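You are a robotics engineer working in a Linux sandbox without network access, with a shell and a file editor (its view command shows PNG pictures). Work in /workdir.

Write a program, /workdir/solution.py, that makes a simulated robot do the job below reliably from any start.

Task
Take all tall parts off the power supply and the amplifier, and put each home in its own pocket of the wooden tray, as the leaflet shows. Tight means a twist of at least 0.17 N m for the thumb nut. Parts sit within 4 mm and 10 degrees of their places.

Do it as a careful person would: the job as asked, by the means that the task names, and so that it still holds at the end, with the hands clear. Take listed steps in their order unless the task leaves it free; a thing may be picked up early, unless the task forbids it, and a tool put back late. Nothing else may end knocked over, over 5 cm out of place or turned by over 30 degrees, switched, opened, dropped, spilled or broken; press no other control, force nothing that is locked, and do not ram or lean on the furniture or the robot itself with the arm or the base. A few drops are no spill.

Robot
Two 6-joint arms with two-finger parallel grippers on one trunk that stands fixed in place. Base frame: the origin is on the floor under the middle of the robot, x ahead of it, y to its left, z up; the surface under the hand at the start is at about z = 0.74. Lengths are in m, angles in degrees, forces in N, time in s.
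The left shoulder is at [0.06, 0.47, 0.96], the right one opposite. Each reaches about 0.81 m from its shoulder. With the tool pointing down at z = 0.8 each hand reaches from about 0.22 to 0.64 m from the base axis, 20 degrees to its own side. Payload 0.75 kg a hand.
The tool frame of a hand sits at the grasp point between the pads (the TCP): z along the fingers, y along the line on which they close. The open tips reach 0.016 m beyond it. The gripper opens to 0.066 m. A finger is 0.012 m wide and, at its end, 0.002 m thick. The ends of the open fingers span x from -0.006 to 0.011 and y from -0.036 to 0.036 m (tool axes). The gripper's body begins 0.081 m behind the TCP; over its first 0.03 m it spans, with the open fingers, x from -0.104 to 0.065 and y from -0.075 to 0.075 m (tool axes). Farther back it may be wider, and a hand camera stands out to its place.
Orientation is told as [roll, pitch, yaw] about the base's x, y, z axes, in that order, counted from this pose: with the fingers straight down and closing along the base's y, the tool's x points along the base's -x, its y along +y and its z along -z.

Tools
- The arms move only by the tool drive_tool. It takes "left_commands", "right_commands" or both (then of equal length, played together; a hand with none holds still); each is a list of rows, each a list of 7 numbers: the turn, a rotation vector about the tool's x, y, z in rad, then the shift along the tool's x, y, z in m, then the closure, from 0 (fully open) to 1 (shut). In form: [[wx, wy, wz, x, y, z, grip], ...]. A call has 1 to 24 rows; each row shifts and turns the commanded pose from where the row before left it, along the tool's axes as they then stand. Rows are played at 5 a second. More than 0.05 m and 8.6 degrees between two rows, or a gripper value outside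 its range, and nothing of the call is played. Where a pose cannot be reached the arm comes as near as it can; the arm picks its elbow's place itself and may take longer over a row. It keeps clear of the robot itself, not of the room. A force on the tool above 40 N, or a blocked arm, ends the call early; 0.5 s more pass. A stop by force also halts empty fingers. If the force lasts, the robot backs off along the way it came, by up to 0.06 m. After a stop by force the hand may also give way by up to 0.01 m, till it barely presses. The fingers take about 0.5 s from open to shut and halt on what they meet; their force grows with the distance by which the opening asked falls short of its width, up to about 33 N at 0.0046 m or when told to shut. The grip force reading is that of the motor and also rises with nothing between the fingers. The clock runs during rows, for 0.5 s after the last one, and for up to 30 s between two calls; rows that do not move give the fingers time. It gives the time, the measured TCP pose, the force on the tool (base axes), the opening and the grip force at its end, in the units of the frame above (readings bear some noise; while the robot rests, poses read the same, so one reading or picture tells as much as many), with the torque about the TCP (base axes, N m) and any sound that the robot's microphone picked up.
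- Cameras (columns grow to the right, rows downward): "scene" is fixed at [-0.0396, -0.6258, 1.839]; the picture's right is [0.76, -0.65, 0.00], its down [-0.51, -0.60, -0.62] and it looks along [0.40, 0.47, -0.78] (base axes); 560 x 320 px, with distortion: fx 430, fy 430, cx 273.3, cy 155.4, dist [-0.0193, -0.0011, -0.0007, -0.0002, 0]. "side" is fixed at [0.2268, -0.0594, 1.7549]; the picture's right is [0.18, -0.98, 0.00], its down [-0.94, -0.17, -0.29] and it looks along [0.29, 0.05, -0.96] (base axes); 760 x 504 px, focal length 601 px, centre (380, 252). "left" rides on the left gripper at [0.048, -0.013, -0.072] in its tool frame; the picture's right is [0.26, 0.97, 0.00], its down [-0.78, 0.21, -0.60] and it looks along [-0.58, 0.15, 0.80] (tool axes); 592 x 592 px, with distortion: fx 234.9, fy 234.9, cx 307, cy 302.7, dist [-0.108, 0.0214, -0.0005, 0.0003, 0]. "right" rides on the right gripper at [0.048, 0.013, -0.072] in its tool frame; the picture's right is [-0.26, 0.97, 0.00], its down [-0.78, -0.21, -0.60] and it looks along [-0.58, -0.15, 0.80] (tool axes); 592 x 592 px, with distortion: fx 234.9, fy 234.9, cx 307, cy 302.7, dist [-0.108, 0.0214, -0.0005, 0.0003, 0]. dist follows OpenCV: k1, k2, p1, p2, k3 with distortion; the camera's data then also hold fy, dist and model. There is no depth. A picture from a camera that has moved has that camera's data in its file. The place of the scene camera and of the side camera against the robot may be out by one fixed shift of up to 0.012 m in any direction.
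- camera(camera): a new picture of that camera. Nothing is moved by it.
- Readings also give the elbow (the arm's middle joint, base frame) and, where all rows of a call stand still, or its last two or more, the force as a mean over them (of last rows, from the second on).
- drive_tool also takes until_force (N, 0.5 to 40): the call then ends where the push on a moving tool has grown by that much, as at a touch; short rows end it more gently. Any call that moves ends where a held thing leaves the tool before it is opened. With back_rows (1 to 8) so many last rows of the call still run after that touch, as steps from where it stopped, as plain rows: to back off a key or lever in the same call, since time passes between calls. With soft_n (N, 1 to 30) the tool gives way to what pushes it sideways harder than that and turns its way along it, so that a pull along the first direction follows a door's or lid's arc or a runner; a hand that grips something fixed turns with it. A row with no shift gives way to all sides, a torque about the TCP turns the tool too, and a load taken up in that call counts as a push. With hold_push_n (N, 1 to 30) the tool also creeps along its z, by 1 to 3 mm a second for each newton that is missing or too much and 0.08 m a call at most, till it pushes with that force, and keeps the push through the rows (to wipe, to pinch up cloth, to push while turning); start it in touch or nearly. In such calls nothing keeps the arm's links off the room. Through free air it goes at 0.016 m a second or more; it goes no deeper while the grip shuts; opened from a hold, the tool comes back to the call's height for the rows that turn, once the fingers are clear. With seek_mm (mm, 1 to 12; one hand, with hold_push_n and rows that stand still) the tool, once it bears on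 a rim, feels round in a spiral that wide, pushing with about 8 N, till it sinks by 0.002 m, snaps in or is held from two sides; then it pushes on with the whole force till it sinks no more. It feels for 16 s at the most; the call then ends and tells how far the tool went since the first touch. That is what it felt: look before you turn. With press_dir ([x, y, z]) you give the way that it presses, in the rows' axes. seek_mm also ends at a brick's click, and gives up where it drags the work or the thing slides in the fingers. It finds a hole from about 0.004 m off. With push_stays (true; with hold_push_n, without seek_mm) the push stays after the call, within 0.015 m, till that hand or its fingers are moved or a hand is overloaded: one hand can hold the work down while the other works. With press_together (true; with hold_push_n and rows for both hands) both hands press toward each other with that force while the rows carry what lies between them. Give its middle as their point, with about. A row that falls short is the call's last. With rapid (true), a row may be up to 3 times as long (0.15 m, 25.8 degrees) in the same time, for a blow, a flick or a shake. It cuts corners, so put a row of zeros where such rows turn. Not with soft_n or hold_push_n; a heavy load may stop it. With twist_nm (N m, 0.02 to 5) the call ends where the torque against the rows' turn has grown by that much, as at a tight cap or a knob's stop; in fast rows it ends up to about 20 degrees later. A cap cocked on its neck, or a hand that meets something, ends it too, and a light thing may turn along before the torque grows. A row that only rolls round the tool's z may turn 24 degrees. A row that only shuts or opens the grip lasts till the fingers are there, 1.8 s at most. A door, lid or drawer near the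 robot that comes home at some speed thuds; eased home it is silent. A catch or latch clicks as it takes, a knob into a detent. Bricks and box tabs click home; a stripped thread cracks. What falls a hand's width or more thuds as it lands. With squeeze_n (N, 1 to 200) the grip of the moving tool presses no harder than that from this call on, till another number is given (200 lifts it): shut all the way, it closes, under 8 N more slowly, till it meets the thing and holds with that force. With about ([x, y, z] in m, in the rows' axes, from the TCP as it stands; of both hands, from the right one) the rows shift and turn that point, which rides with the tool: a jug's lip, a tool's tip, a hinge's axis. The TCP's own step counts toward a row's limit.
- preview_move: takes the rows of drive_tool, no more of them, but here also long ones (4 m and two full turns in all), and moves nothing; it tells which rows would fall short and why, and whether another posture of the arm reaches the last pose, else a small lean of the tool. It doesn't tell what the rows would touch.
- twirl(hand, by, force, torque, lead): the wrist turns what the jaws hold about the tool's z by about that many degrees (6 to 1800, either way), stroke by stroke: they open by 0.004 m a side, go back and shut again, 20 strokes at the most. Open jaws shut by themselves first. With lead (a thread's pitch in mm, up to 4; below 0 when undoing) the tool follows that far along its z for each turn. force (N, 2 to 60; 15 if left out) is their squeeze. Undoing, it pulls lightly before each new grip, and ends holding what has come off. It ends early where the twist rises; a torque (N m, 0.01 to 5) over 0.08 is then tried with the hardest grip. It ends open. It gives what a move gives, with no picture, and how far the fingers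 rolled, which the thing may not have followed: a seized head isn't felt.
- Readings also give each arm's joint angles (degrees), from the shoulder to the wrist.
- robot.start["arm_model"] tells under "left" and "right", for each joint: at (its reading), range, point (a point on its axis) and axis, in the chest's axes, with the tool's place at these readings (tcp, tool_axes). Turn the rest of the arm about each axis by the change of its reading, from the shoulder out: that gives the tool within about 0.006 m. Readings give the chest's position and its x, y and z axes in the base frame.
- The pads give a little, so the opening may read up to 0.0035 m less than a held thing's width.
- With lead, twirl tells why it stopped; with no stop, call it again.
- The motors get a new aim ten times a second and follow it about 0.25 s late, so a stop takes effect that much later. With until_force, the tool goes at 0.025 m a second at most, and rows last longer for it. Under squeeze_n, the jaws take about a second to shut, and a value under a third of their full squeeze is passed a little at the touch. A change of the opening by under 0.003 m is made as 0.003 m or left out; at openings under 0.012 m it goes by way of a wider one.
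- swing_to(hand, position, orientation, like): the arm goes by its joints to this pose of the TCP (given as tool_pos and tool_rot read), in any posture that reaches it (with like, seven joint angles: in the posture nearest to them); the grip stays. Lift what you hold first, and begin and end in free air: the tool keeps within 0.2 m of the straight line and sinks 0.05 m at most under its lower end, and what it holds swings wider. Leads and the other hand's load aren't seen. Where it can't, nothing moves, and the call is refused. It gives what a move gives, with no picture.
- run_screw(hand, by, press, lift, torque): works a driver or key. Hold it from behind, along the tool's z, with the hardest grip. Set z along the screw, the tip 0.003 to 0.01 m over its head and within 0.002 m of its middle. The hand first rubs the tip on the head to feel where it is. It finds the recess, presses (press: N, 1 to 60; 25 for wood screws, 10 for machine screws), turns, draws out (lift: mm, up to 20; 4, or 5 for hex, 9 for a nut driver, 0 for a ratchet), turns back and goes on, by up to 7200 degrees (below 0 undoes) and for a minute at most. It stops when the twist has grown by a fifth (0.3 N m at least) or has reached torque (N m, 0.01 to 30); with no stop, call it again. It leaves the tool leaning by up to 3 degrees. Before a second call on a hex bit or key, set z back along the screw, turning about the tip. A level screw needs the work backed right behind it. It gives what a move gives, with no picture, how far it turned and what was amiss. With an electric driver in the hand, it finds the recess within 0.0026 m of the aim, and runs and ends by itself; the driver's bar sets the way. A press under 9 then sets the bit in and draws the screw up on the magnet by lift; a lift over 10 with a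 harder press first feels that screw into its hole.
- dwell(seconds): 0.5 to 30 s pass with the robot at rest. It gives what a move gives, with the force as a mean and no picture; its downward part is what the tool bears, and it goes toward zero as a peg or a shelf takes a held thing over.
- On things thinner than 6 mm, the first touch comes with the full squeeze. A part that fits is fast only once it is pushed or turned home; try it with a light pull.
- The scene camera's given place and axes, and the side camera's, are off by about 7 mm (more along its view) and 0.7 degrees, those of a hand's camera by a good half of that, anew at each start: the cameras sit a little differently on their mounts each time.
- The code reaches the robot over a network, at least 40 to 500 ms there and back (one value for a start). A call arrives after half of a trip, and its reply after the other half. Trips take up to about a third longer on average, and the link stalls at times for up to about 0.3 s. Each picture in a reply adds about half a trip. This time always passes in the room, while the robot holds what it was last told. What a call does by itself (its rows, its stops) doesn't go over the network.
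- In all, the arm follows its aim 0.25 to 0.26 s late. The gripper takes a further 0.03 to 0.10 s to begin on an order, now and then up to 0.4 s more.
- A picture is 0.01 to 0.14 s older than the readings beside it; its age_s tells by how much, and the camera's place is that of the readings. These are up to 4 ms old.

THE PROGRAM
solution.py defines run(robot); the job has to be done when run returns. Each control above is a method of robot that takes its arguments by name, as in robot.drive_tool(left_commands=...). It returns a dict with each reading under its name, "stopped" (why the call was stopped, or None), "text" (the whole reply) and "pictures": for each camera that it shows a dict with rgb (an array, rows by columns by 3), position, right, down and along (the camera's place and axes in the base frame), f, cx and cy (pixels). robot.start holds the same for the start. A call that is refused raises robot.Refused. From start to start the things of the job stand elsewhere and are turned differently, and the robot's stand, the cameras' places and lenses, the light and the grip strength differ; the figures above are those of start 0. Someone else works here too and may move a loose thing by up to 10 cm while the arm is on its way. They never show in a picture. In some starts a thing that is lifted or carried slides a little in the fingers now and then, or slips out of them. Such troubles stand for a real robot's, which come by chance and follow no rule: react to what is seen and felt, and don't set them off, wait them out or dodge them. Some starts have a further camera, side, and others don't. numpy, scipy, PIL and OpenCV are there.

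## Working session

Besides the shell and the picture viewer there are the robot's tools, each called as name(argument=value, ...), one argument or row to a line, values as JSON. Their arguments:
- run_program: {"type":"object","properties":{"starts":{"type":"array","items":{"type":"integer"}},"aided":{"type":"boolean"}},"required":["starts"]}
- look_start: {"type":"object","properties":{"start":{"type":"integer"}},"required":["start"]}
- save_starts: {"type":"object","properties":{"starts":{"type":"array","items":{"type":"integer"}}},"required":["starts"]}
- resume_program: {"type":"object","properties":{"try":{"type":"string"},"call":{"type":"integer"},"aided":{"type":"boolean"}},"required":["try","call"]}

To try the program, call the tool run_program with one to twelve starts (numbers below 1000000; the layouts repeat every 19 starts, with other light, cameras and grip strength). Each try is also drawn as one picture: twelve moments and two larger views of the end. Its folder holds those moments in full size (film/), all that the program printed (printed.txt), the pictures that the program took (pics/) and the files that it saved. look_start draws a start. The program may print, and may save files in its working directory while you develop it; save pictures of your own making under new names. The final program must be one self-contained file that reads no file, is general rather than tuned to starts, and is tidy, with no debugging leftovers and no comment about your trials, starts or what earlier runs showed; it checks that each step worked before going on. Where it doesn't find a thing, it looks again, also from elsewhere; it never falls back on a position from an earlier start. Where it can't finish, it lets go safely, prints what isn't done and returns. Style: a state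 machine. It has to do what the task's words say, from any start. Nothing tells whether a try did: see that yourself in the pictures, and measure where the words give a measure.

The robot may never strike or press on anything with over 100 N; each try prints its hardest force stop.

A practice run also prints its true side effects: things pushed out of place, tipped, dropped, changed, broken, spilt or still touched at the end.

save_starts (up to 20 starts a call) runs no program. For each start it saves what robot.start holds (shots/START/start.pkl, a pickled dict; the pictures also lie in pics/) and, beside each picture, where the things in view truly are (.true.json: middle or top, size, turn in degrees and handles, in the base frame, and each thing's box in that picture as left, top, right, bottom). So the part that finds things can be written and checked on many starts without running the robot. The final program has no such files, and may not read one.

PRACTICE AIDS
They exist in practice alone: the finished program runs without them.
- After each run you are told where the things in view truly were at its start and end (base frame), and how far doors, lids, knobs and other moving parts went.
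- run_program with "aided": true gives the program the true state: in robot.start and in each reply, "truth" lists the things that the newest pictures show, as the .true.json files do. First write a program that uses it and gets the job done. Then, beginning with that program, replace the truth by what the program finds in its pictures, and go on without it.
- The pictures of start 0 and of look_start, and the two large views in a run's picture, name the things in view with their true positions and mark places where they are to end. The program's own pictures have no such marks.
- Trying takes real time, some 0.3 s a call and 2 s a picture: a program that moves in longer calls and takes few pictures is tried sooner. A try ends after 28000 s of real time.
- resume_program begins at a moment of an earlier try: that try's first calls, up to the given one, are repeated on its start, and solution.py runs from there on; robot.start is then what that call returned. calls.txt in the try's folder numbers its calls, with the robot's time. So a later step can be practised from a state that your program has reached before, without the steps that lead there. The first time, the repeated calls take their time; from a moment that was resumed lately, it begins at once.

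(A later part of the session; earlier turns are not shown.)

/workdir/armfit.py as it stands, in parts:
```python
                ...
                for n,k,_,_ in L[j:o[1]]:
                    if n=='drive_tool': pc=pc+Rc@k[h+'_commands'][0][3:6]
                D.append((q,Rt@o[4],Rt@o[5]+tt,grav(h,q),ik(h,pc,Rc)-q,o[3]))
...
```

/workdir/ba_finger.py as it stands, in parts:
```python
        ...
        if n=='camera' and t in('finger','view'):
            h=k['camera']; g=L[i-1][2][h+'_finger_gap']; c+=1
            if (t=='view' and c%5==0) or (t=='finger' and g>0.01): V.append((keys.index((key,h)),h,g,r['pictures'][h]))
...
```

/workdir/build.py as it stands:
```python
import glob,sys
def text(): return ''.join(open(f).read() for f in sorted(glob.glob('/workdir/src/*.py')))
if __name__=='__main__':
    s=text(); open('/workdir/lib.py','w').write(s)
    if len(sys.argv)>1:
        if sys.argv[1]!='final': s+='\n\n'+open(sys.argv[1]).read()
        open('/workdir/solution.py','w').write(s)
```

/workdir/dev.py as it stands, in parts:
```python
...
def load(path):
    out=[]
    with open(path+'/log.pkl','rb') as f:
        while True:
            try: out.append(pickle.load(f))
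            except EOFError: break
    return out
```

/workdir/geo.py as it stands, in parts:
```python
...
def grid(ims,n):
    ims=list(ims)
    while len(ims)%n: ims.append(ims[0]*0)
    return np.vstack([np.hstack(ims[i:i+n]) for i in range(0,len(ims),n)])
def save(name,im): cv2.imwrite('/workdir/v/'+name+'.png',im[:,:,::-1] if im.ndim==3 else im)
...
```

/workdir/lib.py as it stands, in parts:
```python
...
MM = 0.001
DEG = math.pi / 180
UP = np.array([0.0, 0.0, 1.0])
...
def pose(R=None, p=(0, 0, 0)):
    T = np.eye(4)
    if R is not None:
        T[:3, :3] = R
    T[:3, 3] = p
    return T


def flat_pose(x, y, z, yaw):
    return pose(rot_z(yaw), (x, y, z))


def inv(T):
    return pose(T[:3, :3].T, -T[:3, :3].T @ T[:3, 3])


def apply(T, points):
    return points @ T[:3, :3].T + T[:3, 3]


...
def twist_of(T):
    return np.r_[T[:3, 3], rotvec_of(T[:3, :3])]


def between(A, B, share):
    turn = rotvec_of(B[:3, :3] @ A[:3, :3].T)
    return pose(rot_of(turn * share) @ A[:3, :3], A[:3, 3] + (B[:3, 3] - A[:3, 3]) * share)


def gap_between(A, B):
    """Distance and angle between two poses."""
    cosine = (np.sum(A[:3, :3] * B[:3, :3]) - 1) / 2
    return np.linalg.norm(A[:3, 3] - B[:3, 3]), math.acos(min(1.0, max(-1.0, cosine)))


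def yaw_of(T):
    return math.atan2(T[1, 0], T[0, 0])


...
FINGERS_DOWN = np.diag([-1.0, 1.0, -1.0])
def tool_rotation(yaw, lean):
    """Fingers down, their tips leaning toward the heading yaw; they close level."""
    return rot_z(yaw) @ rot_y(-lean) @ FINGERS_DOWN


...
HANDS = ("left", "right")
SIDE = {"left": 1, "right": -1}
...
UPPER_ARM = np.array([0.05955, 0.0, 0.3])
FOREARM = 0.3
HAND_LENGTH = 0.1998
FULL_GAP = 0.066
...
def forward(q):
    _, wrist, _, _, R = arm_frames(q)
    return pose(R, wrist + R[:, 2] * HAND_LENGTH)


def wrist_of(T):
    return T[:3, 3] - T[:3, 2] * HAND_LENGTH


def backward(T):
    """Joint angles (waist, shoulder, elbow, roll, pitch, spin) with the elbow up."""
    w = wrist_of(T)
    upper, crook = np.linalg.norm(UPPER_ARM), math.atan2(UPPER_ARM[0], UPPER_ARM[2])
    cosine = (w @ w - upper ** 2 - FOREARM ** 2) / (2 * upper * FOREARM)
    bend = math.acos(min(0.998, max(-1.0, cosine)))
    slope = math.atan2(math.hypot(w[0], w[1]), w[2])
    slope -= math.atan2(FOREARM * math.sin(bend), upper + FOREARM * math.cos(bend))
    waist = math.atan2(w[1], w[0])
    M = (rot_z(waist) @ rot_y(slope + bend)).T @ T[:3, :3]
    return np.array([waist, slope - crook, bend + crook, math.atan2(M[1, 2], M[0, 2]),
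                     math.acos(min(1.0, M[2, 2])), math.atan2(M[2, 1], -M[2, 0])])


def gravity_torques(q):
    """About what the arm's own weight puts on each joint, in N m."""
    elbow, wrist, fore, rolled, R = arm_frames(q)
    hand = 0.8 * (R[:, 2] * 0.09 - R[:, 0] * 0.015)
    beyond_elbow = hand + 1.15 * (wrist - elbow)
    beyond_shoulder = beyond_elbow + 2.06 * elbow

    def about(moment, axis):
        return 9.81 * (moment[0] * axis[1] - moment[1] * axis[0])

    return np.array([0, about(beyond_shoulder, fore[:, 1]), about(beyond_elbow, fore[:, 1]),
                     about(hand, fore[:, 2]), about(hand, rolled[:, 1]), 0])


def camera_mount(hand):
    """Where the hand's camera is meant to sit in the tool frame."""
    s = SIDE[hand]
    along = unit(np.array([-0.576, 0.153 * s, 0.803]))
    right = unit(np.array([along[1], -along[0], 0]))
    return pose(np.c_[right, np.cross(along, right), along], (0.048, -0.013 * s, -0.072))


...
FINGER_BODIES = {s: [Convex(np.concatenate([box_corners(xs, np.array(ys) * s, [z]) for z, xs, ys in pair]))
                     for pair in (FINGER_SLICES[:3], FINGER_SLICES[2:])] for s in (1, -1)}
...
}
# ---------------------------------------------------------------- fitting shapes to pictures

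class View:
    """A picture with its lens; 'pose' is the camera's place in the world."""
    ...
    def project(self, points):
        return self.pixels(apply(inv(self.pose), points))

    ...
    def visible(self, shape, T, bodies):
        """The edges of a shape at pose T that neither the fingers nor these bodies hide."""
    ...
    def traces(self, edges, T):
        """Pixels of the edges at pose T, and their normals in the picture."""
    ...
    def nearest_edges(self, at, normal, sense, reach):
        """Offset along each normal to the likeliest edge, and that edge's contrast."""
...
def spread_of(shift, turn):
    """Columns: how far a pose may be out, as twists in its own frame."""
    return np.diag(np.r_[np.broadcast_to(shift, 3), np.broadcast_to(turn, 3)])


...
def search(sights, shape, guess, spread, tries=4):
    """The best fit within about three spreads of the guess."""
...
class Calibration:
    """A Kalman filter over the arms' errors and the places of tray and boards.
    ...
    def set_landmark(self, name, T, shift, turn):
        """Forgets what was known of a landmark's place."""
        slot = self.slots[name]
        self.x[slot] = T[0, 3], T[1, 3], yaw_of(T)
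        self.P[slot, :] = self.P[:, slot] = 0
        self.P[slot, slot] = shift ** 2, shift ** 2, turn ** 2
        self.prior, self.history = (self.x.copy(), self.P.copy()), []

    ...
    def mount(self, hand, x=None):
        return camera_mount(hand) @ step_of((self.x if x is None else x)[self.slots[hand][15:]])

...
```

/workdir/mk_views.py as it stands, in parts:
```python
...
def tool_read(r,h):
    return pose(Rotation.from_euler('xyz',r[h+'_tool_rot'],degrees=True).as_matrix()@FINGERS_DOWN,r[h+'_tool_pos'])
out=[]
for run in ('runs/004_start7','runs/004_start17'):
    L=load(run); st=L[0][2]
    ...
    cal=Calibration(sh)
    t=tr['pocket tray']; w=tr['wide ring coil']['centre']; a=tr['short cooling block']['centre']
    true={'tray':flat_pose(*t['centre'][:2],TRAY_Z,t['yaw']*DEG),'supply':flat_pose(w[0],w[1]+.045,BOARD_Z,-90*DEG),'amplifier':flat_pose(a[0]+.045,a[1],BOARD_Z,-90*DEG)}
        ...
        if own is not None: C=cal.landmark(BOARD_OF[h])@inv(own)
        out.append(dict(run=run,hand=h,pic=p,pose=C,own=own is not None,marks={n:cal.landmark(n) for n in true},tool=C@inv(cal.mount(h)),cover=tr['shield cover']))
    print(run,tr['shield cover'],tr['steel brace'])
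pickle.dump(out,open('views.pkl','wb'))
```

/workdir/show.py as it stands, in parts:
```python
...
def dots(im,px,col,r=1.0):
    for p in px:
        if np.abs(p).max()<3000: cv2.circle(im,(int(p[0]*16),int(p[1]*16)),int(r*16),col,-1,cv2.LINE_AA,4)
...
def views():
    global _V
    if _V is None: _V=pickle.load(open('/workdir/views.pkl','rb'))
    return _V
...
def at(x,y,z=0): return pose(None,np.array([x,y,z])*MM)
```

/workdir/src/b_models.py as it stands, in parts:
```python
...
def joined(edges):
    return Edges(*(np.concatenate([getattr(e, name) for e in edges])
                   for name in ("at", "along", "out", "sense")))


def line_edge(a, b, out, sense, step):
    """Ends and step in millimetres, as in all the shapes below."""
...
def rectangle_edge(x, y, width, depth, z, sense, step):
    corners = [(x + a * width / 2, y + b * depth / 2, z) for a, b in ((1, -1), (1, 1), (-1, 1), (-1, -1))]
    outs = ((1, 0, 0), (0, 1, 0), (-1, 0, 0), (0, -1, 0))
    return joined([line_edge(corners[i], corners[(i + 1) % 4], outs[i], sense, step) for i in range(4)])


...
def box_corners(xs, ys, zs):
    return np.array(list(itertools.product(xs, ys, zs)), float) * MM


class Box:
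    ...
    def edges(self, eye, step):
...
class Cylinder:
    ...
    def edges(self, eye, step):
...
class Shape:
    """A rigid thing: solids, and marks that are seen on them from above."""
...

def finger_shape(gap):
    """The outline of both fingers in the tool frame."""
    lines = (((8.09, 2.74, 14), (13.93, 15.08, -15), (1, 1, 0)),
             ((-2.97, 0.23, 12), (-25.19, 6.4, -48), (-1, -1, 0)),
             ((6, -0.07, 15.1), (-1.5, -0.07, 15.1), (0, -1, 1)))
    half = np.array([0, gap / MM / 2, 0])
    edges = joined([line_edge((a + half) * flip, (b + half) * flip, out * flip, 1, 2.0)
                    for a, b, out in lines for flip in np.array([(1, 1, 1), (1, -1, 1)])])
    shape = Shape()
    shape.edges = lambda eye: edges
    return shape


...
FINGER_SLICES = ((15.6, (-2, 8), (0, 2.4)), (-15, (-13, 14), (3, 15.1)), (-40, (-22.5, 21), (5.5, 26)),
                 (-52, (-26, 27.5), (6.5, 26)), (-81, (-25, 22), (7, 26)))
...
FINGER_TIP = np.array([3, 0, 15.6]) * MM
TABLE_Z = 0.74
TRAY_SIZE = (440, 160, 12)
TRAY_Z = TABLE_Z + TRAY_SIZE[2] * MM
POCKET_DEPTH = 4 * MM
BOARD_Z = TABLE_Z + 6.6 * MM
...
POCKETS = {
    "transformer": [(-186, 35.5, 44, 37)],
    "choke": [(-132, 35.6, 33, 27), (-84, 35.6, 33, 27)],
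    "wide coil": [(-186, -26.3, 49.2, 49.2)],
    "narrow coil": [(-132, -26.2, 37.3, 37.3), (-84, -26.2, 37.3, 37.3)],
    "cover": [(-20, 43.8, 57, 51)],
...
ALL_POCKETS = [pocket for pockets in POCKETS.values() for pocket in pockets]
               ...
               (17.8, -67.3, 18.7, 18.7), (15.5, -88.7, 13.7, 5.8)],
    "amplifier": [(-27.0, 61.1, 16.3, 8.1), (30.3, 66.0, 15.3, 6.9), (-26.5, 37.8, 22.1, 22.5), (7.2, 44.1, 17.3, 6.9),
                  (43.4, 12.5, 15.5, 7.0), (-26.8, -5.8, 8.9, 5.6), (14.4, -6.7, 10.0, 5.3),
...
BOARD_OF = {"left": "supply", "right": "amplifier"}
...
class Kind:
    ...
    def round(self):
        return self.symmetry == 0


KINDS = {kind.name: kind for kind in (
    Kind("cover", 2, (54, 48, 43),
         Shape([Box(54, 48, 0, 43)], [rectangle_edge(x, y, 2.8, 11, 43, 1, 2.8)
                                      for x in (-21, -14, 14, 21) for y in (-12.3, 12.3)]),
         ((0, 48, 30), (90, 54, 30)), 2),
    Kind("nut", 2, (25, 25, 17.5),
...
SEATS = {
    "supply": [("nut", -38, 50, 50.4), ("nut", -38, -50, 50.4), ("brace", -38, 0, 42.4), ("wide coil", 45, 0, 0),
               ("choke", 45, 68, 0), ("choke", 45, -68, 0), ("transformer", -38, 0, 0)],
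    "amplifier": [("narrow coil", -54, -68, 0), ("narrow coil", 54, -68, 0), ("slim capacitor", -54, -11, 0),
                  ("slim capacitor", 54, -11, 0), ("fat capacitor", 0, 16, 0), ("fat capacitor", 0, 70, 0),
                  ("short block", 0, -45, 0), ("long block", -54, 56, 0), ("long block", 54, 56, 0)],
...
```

View /workdir/v/a.png

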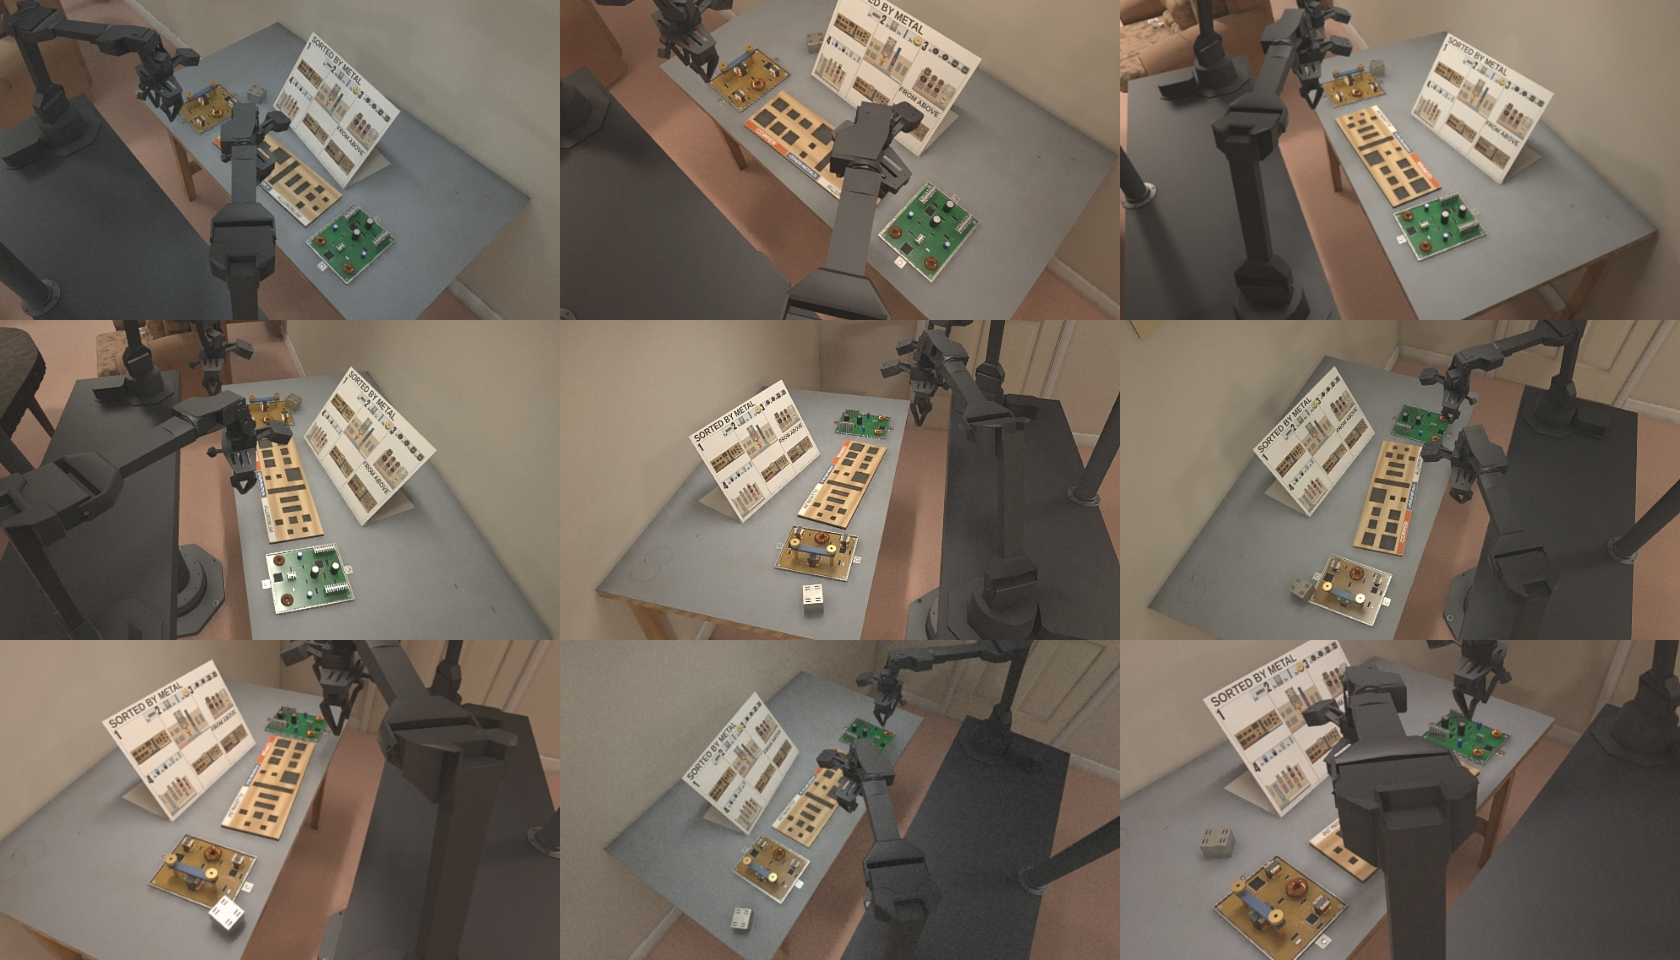

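```bash
cd /workdir; cat > t.py <<'E'
from fitshape import *
import show,json
def leaf(p,j=0,step=6):
    w,h,l=p[:3]; back,up=h*math.sin(l*DEG),h*math.cos(l*DEG)
    c=[(0,-w/2,0),(0,w/2,0),(back,w/2,up),(back,-w/2,up)]; outs=[(-back,0,-up),(0,1,0),(back,0,up),(0,-1,0)]
    e=joined([line_edge(c[i],c[(i+1)%4],outs[i],-1,step) for i in range(4)]); s=Shape(); s.edges=lambda eye:e; return s
p=np.array([420,300,22.])
ims=[]
for run,s in (('runs/004_start17',17),('runs/004_start7',7)):
    st=pickle.load(open(f'shots/{s}/start.pkl','rb')); v=View(st['pictures']['scene'])
    f=search([(v,[])],leaf(p),flat_pose(.67,0,.74,0),spread_of([.03,.03,.004],[0.01,0.03,6*DEG]),8); print(f.support,f.pose[:3,3],yaw_of(f.pose)/DEG)
    T=flat_pose(*f.pose[:2,3],.74,yaw_of(f.pose))
    S=[]
    for d in views():
        if d['run']!=run: continue
        w=View(d['pic']); w.pose=d['pose']; w.fingers=[(b,d['tool']@pose(None,(0,k*FULL_GAP/2,0)),2*MM) for k in (1,-1) for b in FINGER_BODIES[k]]
        n=len(w.visible(leaf(p),T,[]))
        if n>70: S.append((n,w))
    S=[w for n,w in sorted(S,key=lambda x:-x[0])[:14]]
    from scipy.optimize import least_squares
    x=np.r_[p,T[0,3]*1e3,T[1,3]*1e3,yaw_of(T)/DEG]
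    for reach in (20,14,9,6,4,3,2):
        T=flat_pose(x[3]*MM,x[4]*MM,.74,x[5]*DEG); e0=leaf(x).edges(0); obs=[]
        def pts(x):
            k=np.array([1,x[0]/x0[0],1]); up=e0.at[:,2]/math.cos(x0[2]*DEG)*x[1]/x0[1]
            return apply(flat_pose(x[3]*MM,x[4]*MM,.74,x[5]*DEG),np.c_[up*math.sin(x[2]*DEG),e0.at[:,1]*k[1],up*math.cos(x[2]*DEG)])
        x0=x.copy()
        for w in S:
            vis=w.visible(leaf(x),T,[]); idx=np.array([np.abs(e0.at-a).sum(1).argmin() for a in vis.at]); a,n=w.traces(vis,T); o,c=w.nearest_edges(a,n,vis.sense,reach); k=c>.08
            obs.append((w,idx[k],a[k]+n[k]*o[k,None],n[k]))
        x=least_squares(lambda x:np.concatenate([((w.project(pts(x)[i])-a)*n).sum(1) for w,i,a,n in obs]),x,loss='cauchy',f_scale=reach/3).x
    print(np.round(x,1)); p=x[:3]
    for w in S[:3]:
        im=w.rgb.copy(); dots(im,w.project(apply(T,w.visible(leaf(x),T,[]).at)),(0,255,0)); ims.append(im)
geo.save('a',geo.grid(ims[:3],3))
for s in range(19):
    st=pickle.load(open(f'shots/{s}/start.pkl','rb')); v=View(st['pictures']['scene'])
    th={t['name']:t for t in json.load(open(glob.glob(f'shots/{s}/pics/*scene.true.json')[0]))['things']} if (glob:=__import__('glob')) else 0
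    f=search([(v,[])],leaf(p),flat_pose(.67,0,.74,0),spread_of([.03,.03,.004],[0.01,0.01,6*DEG]),8); print(s,round(f.support,2),np.round(f.pose[:3,3],3),round(yaw_of(f.pose)/DEG),th.get('pocket tray',{}).get('centre'),th.get('pocket tray',{}).get('yaw'),th.get('shield cover',{}).get('centre'),th.get('steel brace',{}).get('centre'))
E
python3 t.py
```

```text
0.41296616980531536 [0.69855966 0.07570137 0.73897455] 10.133140570770395
[423.1 301.6  28.  689.5  92.7   9.7]
0.8807358141763635 [ 0.67441556 -0.01697223  0.74621631] 10.964185932386606
[424.  300.7  27.8 673.9 -16.5  10.8]
0 0.79 [0.638 0.006 0.742] -10 [0.513, -0.007, 0.746] -88.0 [0.673, 0.28, 0.761] [0.51, 0.383, 0.793]
1 0.86 [0.661 0.038 0.743] -3 [0.484, -0.019, 0.746] -85.0 [0.573, 0.506, 0.761] [0.51, 0.383, 0.793]
2 0.73 [ 0.65  -0.036  0.749] -1 [0.482, -0.041, 0.746] -87.0 [0.748, 0.243, 0.761] [0.51, 0.333, 0.793]
3 0.35 [ 0.711 -0.034  0.752] 12 [0.479, -0.017, 0.746] -84.0 [0.733, 0.351, 0.761] [0.51, 0.383, 0.793]
4 0.71 [0.707 0.07  0.748] -11 [0.528, -0.003, 0.746] -87.0 [0.387, 0.255, 0.766] [0.51, 0.383, 0.793]
5 0.52 [ 0.732 -0.071  0.739] 11 [0.484, -0.018, 0.746] 94.0 [0.633, 0.405, 0.766] [0.51, 0.383, 0.793]
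6 0.54 [ 0.671 -0.073  0.738] -10 [0.551, 0.021, 0.746] -89.0 [0.492, 0.465, 0.761] [0.51, 0.383, 0.793]
7 0.86 [ 0.674 -0.019  0.749] 11 [0.505, -0.012, 0.746] -90.0 [0.628, 0.381, 0.767] [0.51, 0.383, 0.793]
8 0.74 [ 0.654 -0.061  0.746] 8 [0.508, -0.016, 0.746] -91.0 [0.444, 0.446, 0.767] [0.51, 0.383, 0.793]
9 0.85 [0.684 0.046 0.749] -18 [0.502, -0.038, 0.746] 82.0 [0.477, 0.458, 0.761] [0.51, 0.333, 0.793]
10 0.47 [ 0.691 -0.053  0.755] -2 [0.504, -0.01, 0.746] 77.0 [0.682, 0.242, 0.761] [0.51, 0.383, 0.793]
11 0.48 [0.669 0.082 0.739] -8 [0.474, -0.013, 0.746] -90.0 [0.391, 0.425, 0.766] [0.51, 0.383, 0.793]
12 0.87 [ 0.707 -0.029  0.745] -9 [0.511, -0.011, 0.746] -82.0 [0.636, 0.404, 0.766] [0.51, 0.383, 0.793]
13 0.73 [0.649 0.06  0.752] 0 [0.516, -0.011, 0.746] -92.0 [0.38, 0.259, 0.761] [0.51, 0.383, 0.793]
14 0.83 [ 0.66  -0.081  0.744] -1 [0.479, -0.053, 0.746] -96.0 [0.668, 0.174, 0.761] [0.46, 0.333, 0.793]
15 0.84 [ 0.65  -0.01   0.744] -7 [0.476, -0.069, 0.746] 94.0 [0.401, 0.386, 0.767] [0.51, 0.333, 0.793]
16 0.46 [ 0.699 -0.087  0.739] 10 [0.489, 0.006, 0.746] -84.0 [0.38, 0.349, 0.766] [0.51, 0.383, 0.793]
17 0.47 [0.698 0.04  0.754] 10 [0.52, 0.008, 0.746] 90.0 [0.476, 0.522, 0.761] [0.51, 0.383, 0.793]
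18 0.5 [ 0.706 -0.028  0.736] 4 [0.441, -0.016, 0.746] 88.0 [0.672, 0.325, 0.761] [0.46, 0.383, 0.793]
```

View /workdir/v/a.png

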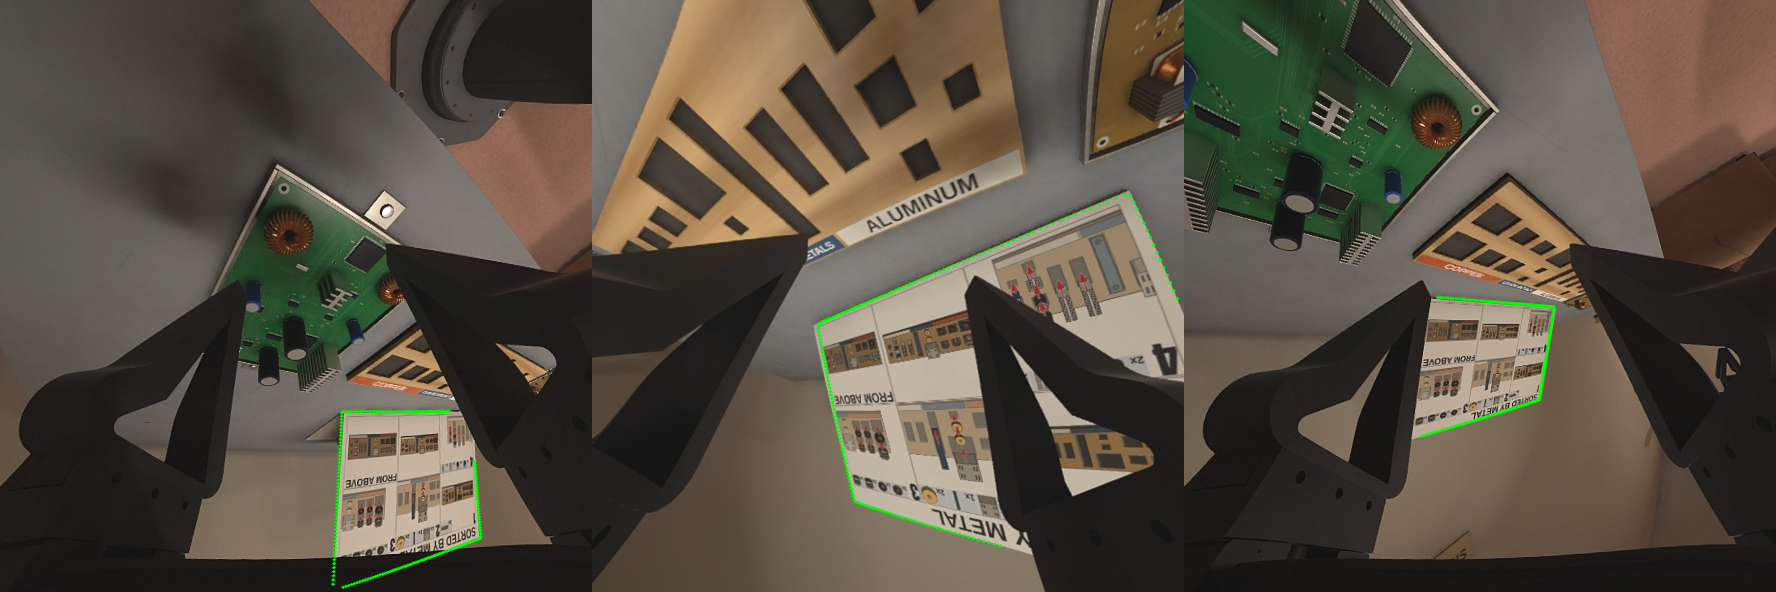

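```bash
cd /workdir
cat >> src/b_models.py <<'E'

# The leaflet leans back from its lower edge, which runs along y.
LEAFLET_CORNERS = [(0, -212, 0), (0, 212, 0), (141, 212, 266), (141, -212, 266)]
LEAFLET = Outline([line_edge(LEAFLET_CORNERS[i], LEAFLET_CORNERS[(i + 1) % 4], out, -1, 8)
                   for i, out in enumerate(((-0.5, 0, -1), (0, 1, 0), (0.5, 0, 1), (0, -1, 0)))])


def outline_points(xs, ys, z, step):
    return rectangle_edge(np.mean(xs), np.mean(ys), xs[1] - xs[0], ys[1] - ys[0], z, 0, step).at


def finger_points():
    """Points on the finger on the +y side, with y counted from the half gap."""
    slices = np.array([(z, *xs, *ys) for z, xs, ys in FINGER_SLICES[::-1]])
    points = []
    for z in (15.6, 12, 8, 3, -3, -9, -15, -23, -32, -42, -52, -66):
        x0, x1, y0, y1 = (np.interp(z, slices[:, 0], slices[:, k]) for k in (1, 2, 3, 4))
        points += [(x, y1, z) for x in np.linspace(x0, x1, 3 if z > -20 else 5)] + [(x0, y0, z), (x1, y0, z)]
    return np.array(points) * MM


FINGER_POINTS = finger_points()
BODY_POINTS = np.concatenate(
    [outline_points((-37, 37), (-75, 75), z, 12) for z in (-81, -111)]
    + [outline_points((-104, -45), (-25, 25), z, 12) for z in (-81, -125)]
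    + [outline_points((40, 66), (-25, 25), z, 10) for z in (-68, -90)]
    + [outline_points((-45, 45), (-45, 45), z, 25) for z in (-160, -230)])
E
python3 - <<'E'
p='/workdir/src/b_models.py'; s=open(p).read()
s=s.replace('''def finger_shape(gap):''','''class Outline:
    """Edges that look the same from everywhere."""

    def __init__(self, edges):
        self.lines = joined(edges)

    def edges(self, eye):
        return self.lines


def finger_shape(gap):''').replace('''    edges = joined([line_edge((a + half) * flip, (b + half) * flip, out * flip, 1, 2.0)
                    for a, b, out in lines for flip in np.array([(1, 1, 1), (1, -1, 1)])])
    shape = Shape()
    shape.edges = lambda eye: edges
    return shape
''','''    return Outline([line_edge((a + half) * flip, (b + half) * flip, out * flip, 1, 2.0)
                    for a, b, out in lines for flip in np.array([(1, 1, 1), (1, -1, 1)])])
''')
open(p,'w').write(s)
E
cat > src/d_arm.py <<'E'
# ---------------------------------------------------------------- driving an arm

class Trouble(Exception):
    """A step didn't work."""


def usual_lag(q, way):
    """How far each joint rests from its command after moving this way, for its friction."""
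    load = gravity_torques(q)[1]
    forth = (-0.2, 0.4 + 0.12 * (load - 8.3), -0.3, -0.2, -0.2, -0.2)
    back = (0.2, 2.4 + 0.27 * (load - 7), 0.6, 0.25, 0.25, 0.25)
    return np.where(way > 0, forth, back) * DEG


def subdivided(a, b, shift, turn):
    """Joint angles from a to b, in steps that move the tool no farther than this."""
    marks = [forward(a + (b - a) * share) for share in np.linspace(0, 1, 7)]
    n = max(1, math.ceil(6 * max(max(np.divide(gap_between(A, B), (shift, turn))) for A, B in zip(marks, marks[1:]))))
    return [a + (b - a) * (k + 1) / n for k in range(n)]


class Arm:
    """Drives one arm to true poses, making up for its joints' offsets and friction."""
    AT_REST = np.array([0.02, 0.02, 0.04, 0.12, 0.12, 0.2]) * DEG
    LEARNING = np.array([0.8, 1, 0.9, 0.4, 0.4, 0.4])

    def __init__(self, robot, hand, calibration):
        self.robot, self.hand, self.calibration = robot, hand, calibration
        self.shoulder = pose(None, calibration.shoulders[hand])
        self.closure, self.command = 0.0, None
        self.way, self.bias = np.ones(6), {1: np.zeros(6), -1: np.zeros(6)}
        self.take(robot.start)
        camera = View(robot.start["pictures"][hand]).pose
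        self.given_mount = pose(camera_mount(hand)[:3, :3], (inv(self.shoulder @ forward(self.q)) @ camera)[:3, 3])

    def take(self, reply):
        turn = Rotation.from_euler("xyz", reply[self.hand + "_tool_rot"], degrees=True).as_matrix()
        self.q = backward(inv(self.shoulder) @ pose(turn @ FINGERS_DOWN, reply[self.hand + "_tool_pos"]))
        self.gap = reply[self.hand + "_finger_gap"]
        self.force = np.array(reply[self.hand + "_ft_force"])
        self.reply = reply

    @property
    def tool(self):
        return self.calibration.tool(self.hand, self.q)

    def joints(self, T):
        return self.calibration.joints(self.hand, T)

    def picture(self):
        view = View(self.robot.camera(camera=self.hand)["pictures"][self.hand])
        self.q = view.q = backward(inv(self.shoulder) @ view.pose @ inv(self.given_mount))
        view.hand, view.gap = self.hand, self.gap
        self.place_view(view)
        return view

    def place_view(self, view):
        view.tool = self.calibration.tool(self.hand, view.q)
        view.pose = view.tool @ self.calibration.mount(self.hand)
        view.fingers = [(body, view.tool @ pose(None, (0, s * view.gap / 2, 0)), 1.5 * MM)
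                        for s in (1, -1) for body in FINGER_BODIES[s]]

    def lag(self, q):
        return usual_lag(q, self.way) + np.where(self.way > 0, self.bias[1], self.bias[-1])

    def regain_command(self):
        """Gives the arm a known command again, about where it stands; for free air only."""
        command = self.q - (usual_lag(self.q, np.ones(6)) + usual_lag(self.q, -np.ones(6))) / 2
        T, s = self.shoulder @ forward(command), -SIDE[self.hand]
        like = np.array([s * command[0], command[1], 0, command[2], s * command[3], command[4], s * command[5]])
        angles = Rotation.from_matrix(T[:3, :3] @ FINGERS_DOWN).as_euler("xyz", degrees=True)
        self.take(self.robot.swing_to(hand=self.hand, position=T[:3, 3].tolist(), orientation=angles.tolist(),
                                      like=(like / DEG).tolist()))
        self.command, self.known = command, True

    def lose_command(self):
        self.command, self.known = self.q - self.lag(self.q), False

    def play(self, commands, **options):
        """Plays one row for each set of commanded joint angles."""
        rows, before = [], self.command
        for command in commands:
            for q in subdivided(before, command, 0.048, 8.3 * DEG):
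                twist = twist_of(inv(forward(before)) @ forward(q))
                rows.append([*twist[3:].tolist(), *twist[:3].tolist(), self.closure])
                before = q
        for part in np.array_split(rows, math.ceil(len(rows) / 24)):
            reply = self.robot.drive_tool(**{self.hand + "_commands": part.tolist()}, **options)
            self.take(reply)
            if reply["stopped"]:
                self.lose_command()
                raise Trouble(f"the {self.hand} arm was stopped: {reply['stopped']}")
        self.command = before

    def follow(self, path, free=True):
        """Follows joint angles, commanding each joint as far ahead as its friction holds it back.
        In free air the lag that is left is learnt."""
        commands, command, reached, moved = [], self.command, self.q, np.zeros(6, bool)
        for q in path:
            moving = np.abs(q - reached) > self.AT_REST
            self.way = np.where(moving, np.sign(q - reached), self.way)
            if not commands:
                commands.append(np.where(moving, reached - self.lag(reached), command))
            command = np.where(moving, q - self.lag(q), command)
            reached, moved = np.where(moving, q, reached), moved | moving
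            commands.append(command)
        self.play(commands)
        if free:
            surprise = np.clip(self.q - self.command - self.lag(self.q), -0.8 * DEG, 0.8 * DEG)
            for way in (1, -1):
                self.bias[way] += surprise * self.LEARNING * (moved & (self.way == way))

    def line(self, start, goal, step):
        n = max(1, math.ceil(max(np.divide(gap_between(start, goal), (step, 6 * DEG)))))
        return [self.joints(between(start, goal, (k + 1) / n)) for k in range(n)]

    def move(self, goal, step=0.012, free=True):
        self.follow(self.line(self.tool, goal, step), free)

    def miss(self, goal, point):
        """Where a point that rides with the tool is, less where it should be."""
        return apply(self.tool, point) - apply(goal, point)

    def settle(self, goal, point, across, height, tries=4):
        for _ in range(tries):
            miss = self.miss(goal, point)
            if np.linalg.norm(miss[:2]) < across and abs(miss[2]) < height:
                return
            self.move(goal)

    def open(self, gap):
        self.closure = float(np.clip(1 - gap / FULL_GAP, 0, 1))
        self.play([self.command])

    def shut(self, squeeze):
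        self.closure = 1.0
        self.play([self.command] * 2, squeeze_n=squeeze)


E
cat > src/e_plan.py <<'E'
# ---------------------------------------------------------------- the bench and what lies on it

@dataclass(eq=False)
class Part:
    """A part, placed against a landmark.  Its state is 'mounted', 'loose', 'held' or 'home'."""
    kind: Kind
    base: str
    local: np.ndarray
    state: str
    pocket: tuple = None
    failures: int = 0


TABLE_FRONT = -165 * MM
TABLE_DEPTH, TABLE_WIDTH = 0.65, 1.2


class Bench:
    def __init__(self, calibration):
        self.calibration = calibration
        self.parts = [Part(KINDS[name], board, pose(None, np.array(at) * MM), "mounted")
                      for board, seats in SEATS.items() for name, *at in seats]
        self.leaflet = None

    def pose_of(self, part):
        return self.calibration.landmark(part.base) @ part.local

    def put(self, part, T, state, pocket=None):
        tray = apply(inv(self.calibration.landmark("tray")), T[:3, 3])
        on_tray = (np.abs(tray[:2]) < np.array(TRAY_SIZE[:2]) * MM / 2).all()
        part.base = "tray" if on_tray else BOARD_OF["left" if T[1, 3] > 0 else "right"]
        part.local, part.state, part.pocket = inv(self.calibration.landmark(part.base)) @ T, state, pocket

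    def resting(self, but=None):
        return [part for part in self.parts if part is not but and part.state in ("mounted", "loose", "home")]

    def bodies(self, but=None):
        return [(body, self.pose_of(part), 1 * MM) for part in self.resting(but) for body in part.kind.shape.bodies]

    def free_pockets(self, kind):
        return [pocket for pocket in POCKETS[kind.name] if all(part.pocket != pocket for part in self.parts)]

    def home(self, pocket):
        return self.calibration.landmark("tray") @ pose(None, (pocket[0] * MM, pocket[1] * MM, -POCKET_DEPTH))

    def table(self):
        """The middle of the table's front edge; the boards are screwed down at a set distance from it."""
        left, right = (self.calibration.landmark(BOARD_OF[hand])[:3, 3] for hand in HANDS)
        middle = flat_pose(*(left + right)[:2] / 2, TABLE_Z, math.atan2(right[0] - left[0], left[1] - right[1]))
        return middle @ pose(None, (TABLE_FRONT, 0, 0))


class Relief:
    """The bench as a map of heights, widened by a few margins, for keeping clear of things."""
    CORNER, CELLS = np.array([0.15, -0.75]), (850, 1500)
    MARGINS = (2, 4, 8, 16)

    def __init__(self, bench, but=None):
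        self.heights = np.full(self.CELLS, TABLE_Z, np.float32)
        landmark = bench.calibration.landmark
        self.lay(landmark("tray"), box_corners((-220, 220), (-80, 80), [0]))
        for board in SEATS:
            self.lay(landmark(board), box_corners((-82, 82), (-102, 102), [1.5]))
            self.lay(landmark(board), box_corners((-12, 12), (-124, 124), [-1]))
        for part in bench.resting(but):
            for body in part.kind.shape.bodies:
                self.lay(bench.pose_of(part), body.corners)
        if bench.leaflet is not None:
            for x in range(-10, 141, 10):
                self.lay(bench.leaflet, box_corners((x, 160), (-218, 218), [min(275, (x + 20) * 266 / 141)]))
        self.widened = {n: cv2.dilate(self.heights, cv2.getStructuringElement(cv2.MORPH_ELLIPSE, (2 * n + 1,) * 2))
                        for n in self.MARGINS}

    def lay(self, T, corners):
        corners = apply(T, corners)
        outline = cv2.convexHull(((corners[:, :2] - self.CORNER) / MM)[:, ::-1].round().astype(np.int32))
        mask = cv2.fillConvexPoly(np.zeros(self.CELLS, np.uint8), outline, 1)
        np.maximum(self.heights, corners[:, 2].max(), out=self.heights, where=mask > 0)

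    def under(self, points, margin=0):
        cell = np.clip((points[..., :2] - self.CORNER) / MM + 0.5, 0, np.array(self.CELLS) - 1).astype(np.int32)
        return (self.widened[margin] if margin else self.heights)[cell[..., 0], cell[..., 1]]

    def room(self, poses, points, margin):
        """For each pose, how high its lowest point stands above the widened map."""
        world = points @ poses[:, :3, :3].transpose(0, 2, 1) + poses[:, None, :3, 3]
        return (world[..., 2] - self.under(world, margin)).min(1)


def both_fingers(gap):
    points = FINGER_POINTS + (0, gap / 2, 0)
    return np.r_[points, points * (1, -1, 1)]


# ---------------------------------------------------------------- planning

BITE = 3 * MM
PLAY = 4 * MM
LEANS = np.arange(-50, 51, 10) * DEG
RELAY_COST = 2.5


@dataclass
class Leg:
    """One carry: the tool's pose on the part, and the part's pose at the end."""
    cost: float
    hand: str
    grasp: np.ndarray
    width: float
    goal: np.ndarray
    pocket: tuple = None


@dataclass
class Grasps:
    """poses[i, j] is the tool in the part's frame; those of one i differ by the part's symmetry."""
    poses: np.ndarray
    widths: np.ndarray
    costs: np.ndarray


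def grasps_of(kind, leans):
    turns = np.arange(kind.symmetry or 24) * 2 * math.pi / (kind.symmetry or 24)
    poses, widths, costs = [], [], []
    for rank, (heading, width, height) in enumerate(kind.grips):
        for flip, lean in itertools.product((0, math.pi) if kind.symmetry == 1 else (0,), leans):
            turned = [tool_rotation(heading * DEG + flip + turn, lean) for turn in turns]
            poses.append([pose(R, UP * height * MM - R @ (FINGER_TIP - UP * BITE)) for R in turned])
            widths.append(width * MM)
            costs.append(0.5 * rank)
    return Grasps(np.array(poses), np.array(widths), np.array(costs))


def posture_costs(shoulder, poses):
    """How awkward each tool pose is for an arm; infinite where it can't be taken and left upward."""
    R = poses[:, :3, :3]
    wrist = poses[:, :3, 3] - R[:, :, 2] * HAND_LENGTH - shoulder
    reach = np.maximum(np.linalg.norm(wrist, axis=1), np.linalg.norm(wrist + UP * 0.05, axis=1))
    lean = np.arccos(np.clip(-R[:, 2, 2], -1, 1))
    costs = np.full(len(poses), np.inf)
    possible = np.flatnonzero((reach < 0.597) & (reach > 0.25) & (lean < 56 * DEG))
    q = backward(pose(None, -shoulder) @ poses[possible]).T
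    within = (np.abs(q[3]) < 100 * DEG) & (q[4] > 22 * DEG) & (q[4] < 118 * DEG) & (np.abs(q[5]) < 165 * DEG)
    cost = ((lean[possible] / (32 * DEG)) ** 2 + (np.maximum(reach[possible] - 0.572, 0) / 0.018) ** 2
            + 0.5 * (q[5] / math.pi) ** 2 + 0.6 * (q[3] / (90 * DEG)) ** 2 + 3 * np.maximum(q[4] - 105 * DEG, 0))
    costs[possible] = np.where(within, cost, np.inf)
    return costs


def crowding_costs(relief, poses, width):
    """How near the hand comes to other things in each pose; infinite where it would touch."""
    fingers = both_fingers(min(FULL_GAP, width + 2 * PLAY))
    costs = np.where((relief.room(poses, fingers, 2) > -0.8 * MM) & (relief.room(poses, BODY_POINTS, 4) > 3 * MM),
                     0.0, np.inf)
    clear = np.flatnonzero(costs == 0)
    for points, margin, height, cost in ((fingers, 4, -0.8, 0.8), (fingers, 8, -0.8, 0.2),
                                         (BODY_POINTS, 8, 7, 0.8), (BODY_POINTS, 16, 12, 0.3)):
        costs[clear] += cost * (relief.room(poses[clear], points, margin) < height * MM)
    return costs


class Planner:
    """Finds the next carry for a part: home if one grasp serves at both ends, else to a put-down."""

    def __init__(self, bench, part):
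        self.bench, self.part, self.kind = bench, part, part.kind
        self.relief = Relief(bench, but=part)
        self.start = bench.pose_of(part)
        self.grasps = grasps_of(self.kind, LEANS)

    def costs(self, places):
        """Costs as [hand, place, sort of grasp, symmetric turn]."""
        poses = np.array(places)[:, None, None] @ self.grasps.poses
        costs = np.array([posture_costs(self.bench.calibration.shoulders[hand], poses.reshape(-1, 4, 4))
                          for hand in HANDS]).reshape(2, *poses.shape[:3])
        for width in np.unique(self.grasps.widths):
            which = np.isfinite(costs).any(0) & (self.grasps.widths == width)[:, None]
            costs[:, which] += crowding_costs(self.relief, poses[which], width)
        return costs + self.grasps.costs[:, None] / 2

    def put_downs(self):
        """Level, free places on the table or on the tray's top."""
        table, tray = self.bench.table(), self.bench.calibration.landmark("tray")
        width, depth, _ = self.kind.size
        foot = np.array([(x, y, 0) for x in np.linspace(-0.5, 0.5, 7) * width
                         for y in np.linspace(-0.5, 0.5, 2 + depth // 6) * depth]) * MM
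        if self.kind.round:
            foot = foot[np.linalg.norm(foot, axis=1) < 0.51 * width * MM]
        yaws = [0] if self.kind.round else np.arange(0, 360 / self.kind.symmetry, 15) * DEG
        on_table = [table @ flat_pose(x, y, 0, yaw) for x in np.r_[0.02:0.075:0.005, 0.09:0.4:0.04]
                    for y in np.arange(-0.21, 0.22, 0.035) for yaw in yaws]
        on_tray = [tray @ flat_pose(u, v, 0, yaw) for u in (70, 85, 100, 115, 130) * np.array(MM)
                   for v in (-60, -50, -42, 58) * np.array(MM) for yaw in yaws]
        places = np.array(on_table + on_tray)
        feet = foot @ places[:, :3, :3].transpose(0, 2, 1) + places[:, None, :3, 3]
        free = (np.abs(self.relief.under(feet, 4) - feet[..., 2]) < 0.5 * MM).all(1)
        free &= (self.relief.under(feet) > feet[..., 2] - 0.5 * MM).all(1)
        edge = apply(inv(table), feet)[..., 0].min(1)
        in_tray = apply(inv(tray), feet)[..., None, :2] / MM
        pockets = np.array(ALL_POCKETS)
        free &= ~(np.abs(in_tray - pockets[:, :2]) < pockets[:, 2:] / 2 + 2).all(-1).any((1, 2))
        free &= edge > 3 * MM
        costs = (np.maximum(1 - edge / 0.015, 0) + 0.4 * (self.relief.under(feet, 8) > feet[..., 2] + MM).any(1)
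                 + 0.2 * (places[:, 2, 3] > TABLE_Z + MM))
        return places[free], costs[free]

    def leg(self, costs, pick, places, place_costs, pockets=None):
        """The cheapest leg, given costs as [hand, place, sort of grasp]."""
        h, k, i = np.unravel_index(costs.argmin(), costs.shape)
        grasp, at_goal = (self.grasps.poses[i, c.argmin()] for c in (pick[h, 0, i], place_costs[h, k, i]))
        return Leg(costs[h, k, i], HANDS[h], grasp, self.grasps.widths[i], places[k] @ at_goal @ inv(grasp),
                   pockets and pockets[k])

    def plan(self):
        pick = self.costs([self.start])
        if self.kind.name == "nut" and self.part.state == "mounted":
            pick[:, :, np.abs(self.grasps.poses[:, 0, 2, 2]) < 0.999] = np.inf
        pockets = self.bench.free_pockets(self.kind)
        homes = [self.bench.home(pocket) for pocket in pockets]
        at_home = self.costs(homes)
        best = self.leg(pick.min(3) + at_home.min(3), pick, homes, at_home, pockets)
        if best.cost > RELAY_COST + 1:
            places, awkward = self.put_downs()
            if len(places):
                at_place = np.concatenate([self.costs(places[k:k + 60]) for k in range(0, len(places), 60)], 1)
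                onward = (at_place.min(3) + at_home.min((1, 3))[:, None]).min((0, 2))
                relay = self.leg(pick.min(3) + at_place.min(3) + (onward + awkward + RELAY_COST)[:, None],
                                 pick, places, at_place)
                best = min(best, relay, key=lambda leg: leg.cost)
        return best


E
python3 - <<'E'
p='/workdir/src/a_geometry.py'; s=open(p).read()
a=s.index('def wrist_of(T):'); b=s.index('def gravity_torques')
s=s[:a]+'''def backward(T):
    """Joint angles (waist, shoulder, elbow, roll, pitch, spin) with the elbow up, for one pose or many."""
    wx, wy, wz = np.moveaxis(T[..., :3, 3] - T[..., :3, 2] * HAND_LENGTH, -1, 0)
    upper, crook = np.linalg.norm(UPPER_ARM), math.atan2(UPPER_ARM[0], UPPER_ARM[2])
    bend = np.arccos(np.clip((wx ** 2 + wy ** 2 + wz ** 2 - upper ** 2 - FOREARM ** 2) / (2 * upper * FOREARM),
                             -1, 0.998))
    slope = np.arctan2(np.hypot(wx, wy), wz) - np.arctan2(FOREARM * np.sin(bend), upper + FOREARM * np.cos(bend))
    waist = np.arctan2(wy, wx)
    rx, ry, rz = np.moveaxis(T[..., :3, :3], (-2, -1), (0, 1))
    outward, y = np.cos(waist) * rx + np.sin(waist) * ry, np.cos(waist) * ry - np.sin(waist) * rx
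    c, s = np.cos(slope + bend), np.sin(slope + bend)
    x, z = c * outward - s * rz, s * outward + c * rz
    return np.stack([waist, slope - crook, bend + crook, np.arctan2(y[2], x[2]),
                     np.arccos(np.clip(z[2], -1, 1)), np.arctan2(z[1], -z[0])], -1)


'''+s[b:]
open(p,'w').write(s)
E
python3 build.py; cat > t_plan.py <<'E'
from lib import *
import json,glob,time,sys
def truth(s):
    th={}
    for f in glob.glob(f'shots/{s}/pics/*.true.json'):
        for t in json.load(open(f))['things']: th.setdefault(t['name'],t)
    return th
LEAF={0:(.638,.006,-10),1:(.661,.038,-3),2:(.65,-.036,-1),3:(.711,-.034,12),4:(.707,.07,-11),5:(.732,-.071,11),6:(.671,-.073,-10),7:(.674,-.017,11),8:(.654,-.061,8),9:(.684,.046,-18),10:(.691,-.053,-2),11:(.669,.082,-8),12:(.707,-.029,-9),13:(.649,.06,0),14:(.66,-.081,-1),15:(.65,-.01,-7),16:(.699,-.087,10),17:(.69,.093,10),18:(.706,-.028,4)}
def setup(s):
    th=truth(s); cal=Calibration({h:np.array([0.06,0.47*SIDE[h],0.96]) for h in HANDS})
    t=th['pocket tray']; b=th['steel brace']['centre']
    cal.set_landmark('tray',flat_pose(*t['centre'][:2],TRAY_Z,t['yaw']*DEG),.001,.01)
    cal.set_landmark('supply',flat_pose(b[0],b[1]-.038,BOARD_Z,-90*DEG),.001,.01)
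    cal.set_landmark('amplifier',flat_pose(b[0],b[1]-.038-.69,BOARD_Z,-90*DEG),.001,.01)
    B=Bench(cal); l=LEAF[s]; B.leaflet=flat_pose(l[0],l[1],TABLE_Z,l[2]*DEG)
    c=th['shield cover']; p=Part(KINDS['cover'],'supply',np.eye(4),'loose'); B.parts.insert(0,p); B.put(p,flat_pose(*c['centre'][:2],c['centre'][2]-.0215,c['yaw']*DEG),'loose')
    return B
if __name__=='__main__':
  q=np.array([.3,.5,1.2,.4,1.1,-.7]); print(backward(forward(q))-q, backward(np.array([forward(q)]*2)).shape)
  for s in map(int,sys.argv[1:]):
    B=setup(s); t0=time.time(); out=[]
    for part in sorted(B.parts,key=lambda p:list(KINDS).index(p.kind.name)):
        txt=part.kind.name[:9]
        for _ in range(3):
            leg=Planner(B,part).plan()
            T=leg.goal@leg.grasp
            txt+=' %s%d:%.1f'%(leg.hand[0],round(math.asin(-leg.grasp[2,0])/DEG),leg.cost)
            if not np.isfinite(leg.cost): txt+='!!!'; B.put(part,B.home(B.free_pockets(part.kind)[0]),'home',B.free_pockets(part.kind)[0]); break
            B.put(part,leg.goal,'home' if leg.pocket else 'loose',leg.pocket)
            if leg.pocket: break
            txt+='@(%.2f,%.2f)'%tuple(leg.goal[:2,3])
        out.append(txt)
    print(s,'%.0fs'%(time.time()-t0),' | '.join(out))
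E
python3 t_plan.py 0 17
```

```text
[5.55111512e-17 0.00000000e+00 0.00000000e+00 0.00000000e+00
 0.00000000e+00 0.00000000e+00] (2, 6)
0 12s cover l-40:4.2 | nut l0:3.1@(0.39,0.14) l10:0.6 | nut l0:3.5@(0.40,0.11) l20:1.0 | brace l-50:inf!!! | narrow co r0:2.5@(0.38,0.00) l0:0.0 | narrow co r0:2.7@(0.38,-0.03) l10:0.2 | wide coil l0:0.0 | choke l10:0.2 | choke l0:3.6@(0.40,0.11) l20:1.1 | transform l0:0.0 | slim capa r0:0.0 | slim capa r0:0.1 | fat capac r0:0.0 | fat capac r10:0.2 | short blo r0:0.0 | long bloc r10:0.4 | long bloc r10:0.4
17 25s cover l-20:1.7 | nut l0:4.4@(0.39,0.11) r30:1.9 | nut l-50:inf!!! | brace l-50:inf!!! | narrow co r10:0.2 | narrow co r20:1.0 | wide coil l0:2.6@(0.39,0.00) r0:0.1 | choke l10:2.8@(0.38,-0.03) r0:0.0 | choke l0:3.3@(0.38,0.00) r0:0.8 | transform l0:2.6@(0.38,0.00) r0:0.1 | slim capa r0:2.5@(0.36,0.00) l0:0.0 | slim capa r0:2.5@(0.36,0.00) l0:0.0 | fat capac r0:2.5@(0.38,0.00) l0:0.0 | fat capac r0:2.5@(0.38,0.00) l0:0.0 | short blo r0:2.8@(0.37,-0.03) l10:0.2 | long bloc r0:2.8@(0.37,-0.03) l10:0.3 | long bloc r0:2.8@(0.37,0.00) l0:0.3
```

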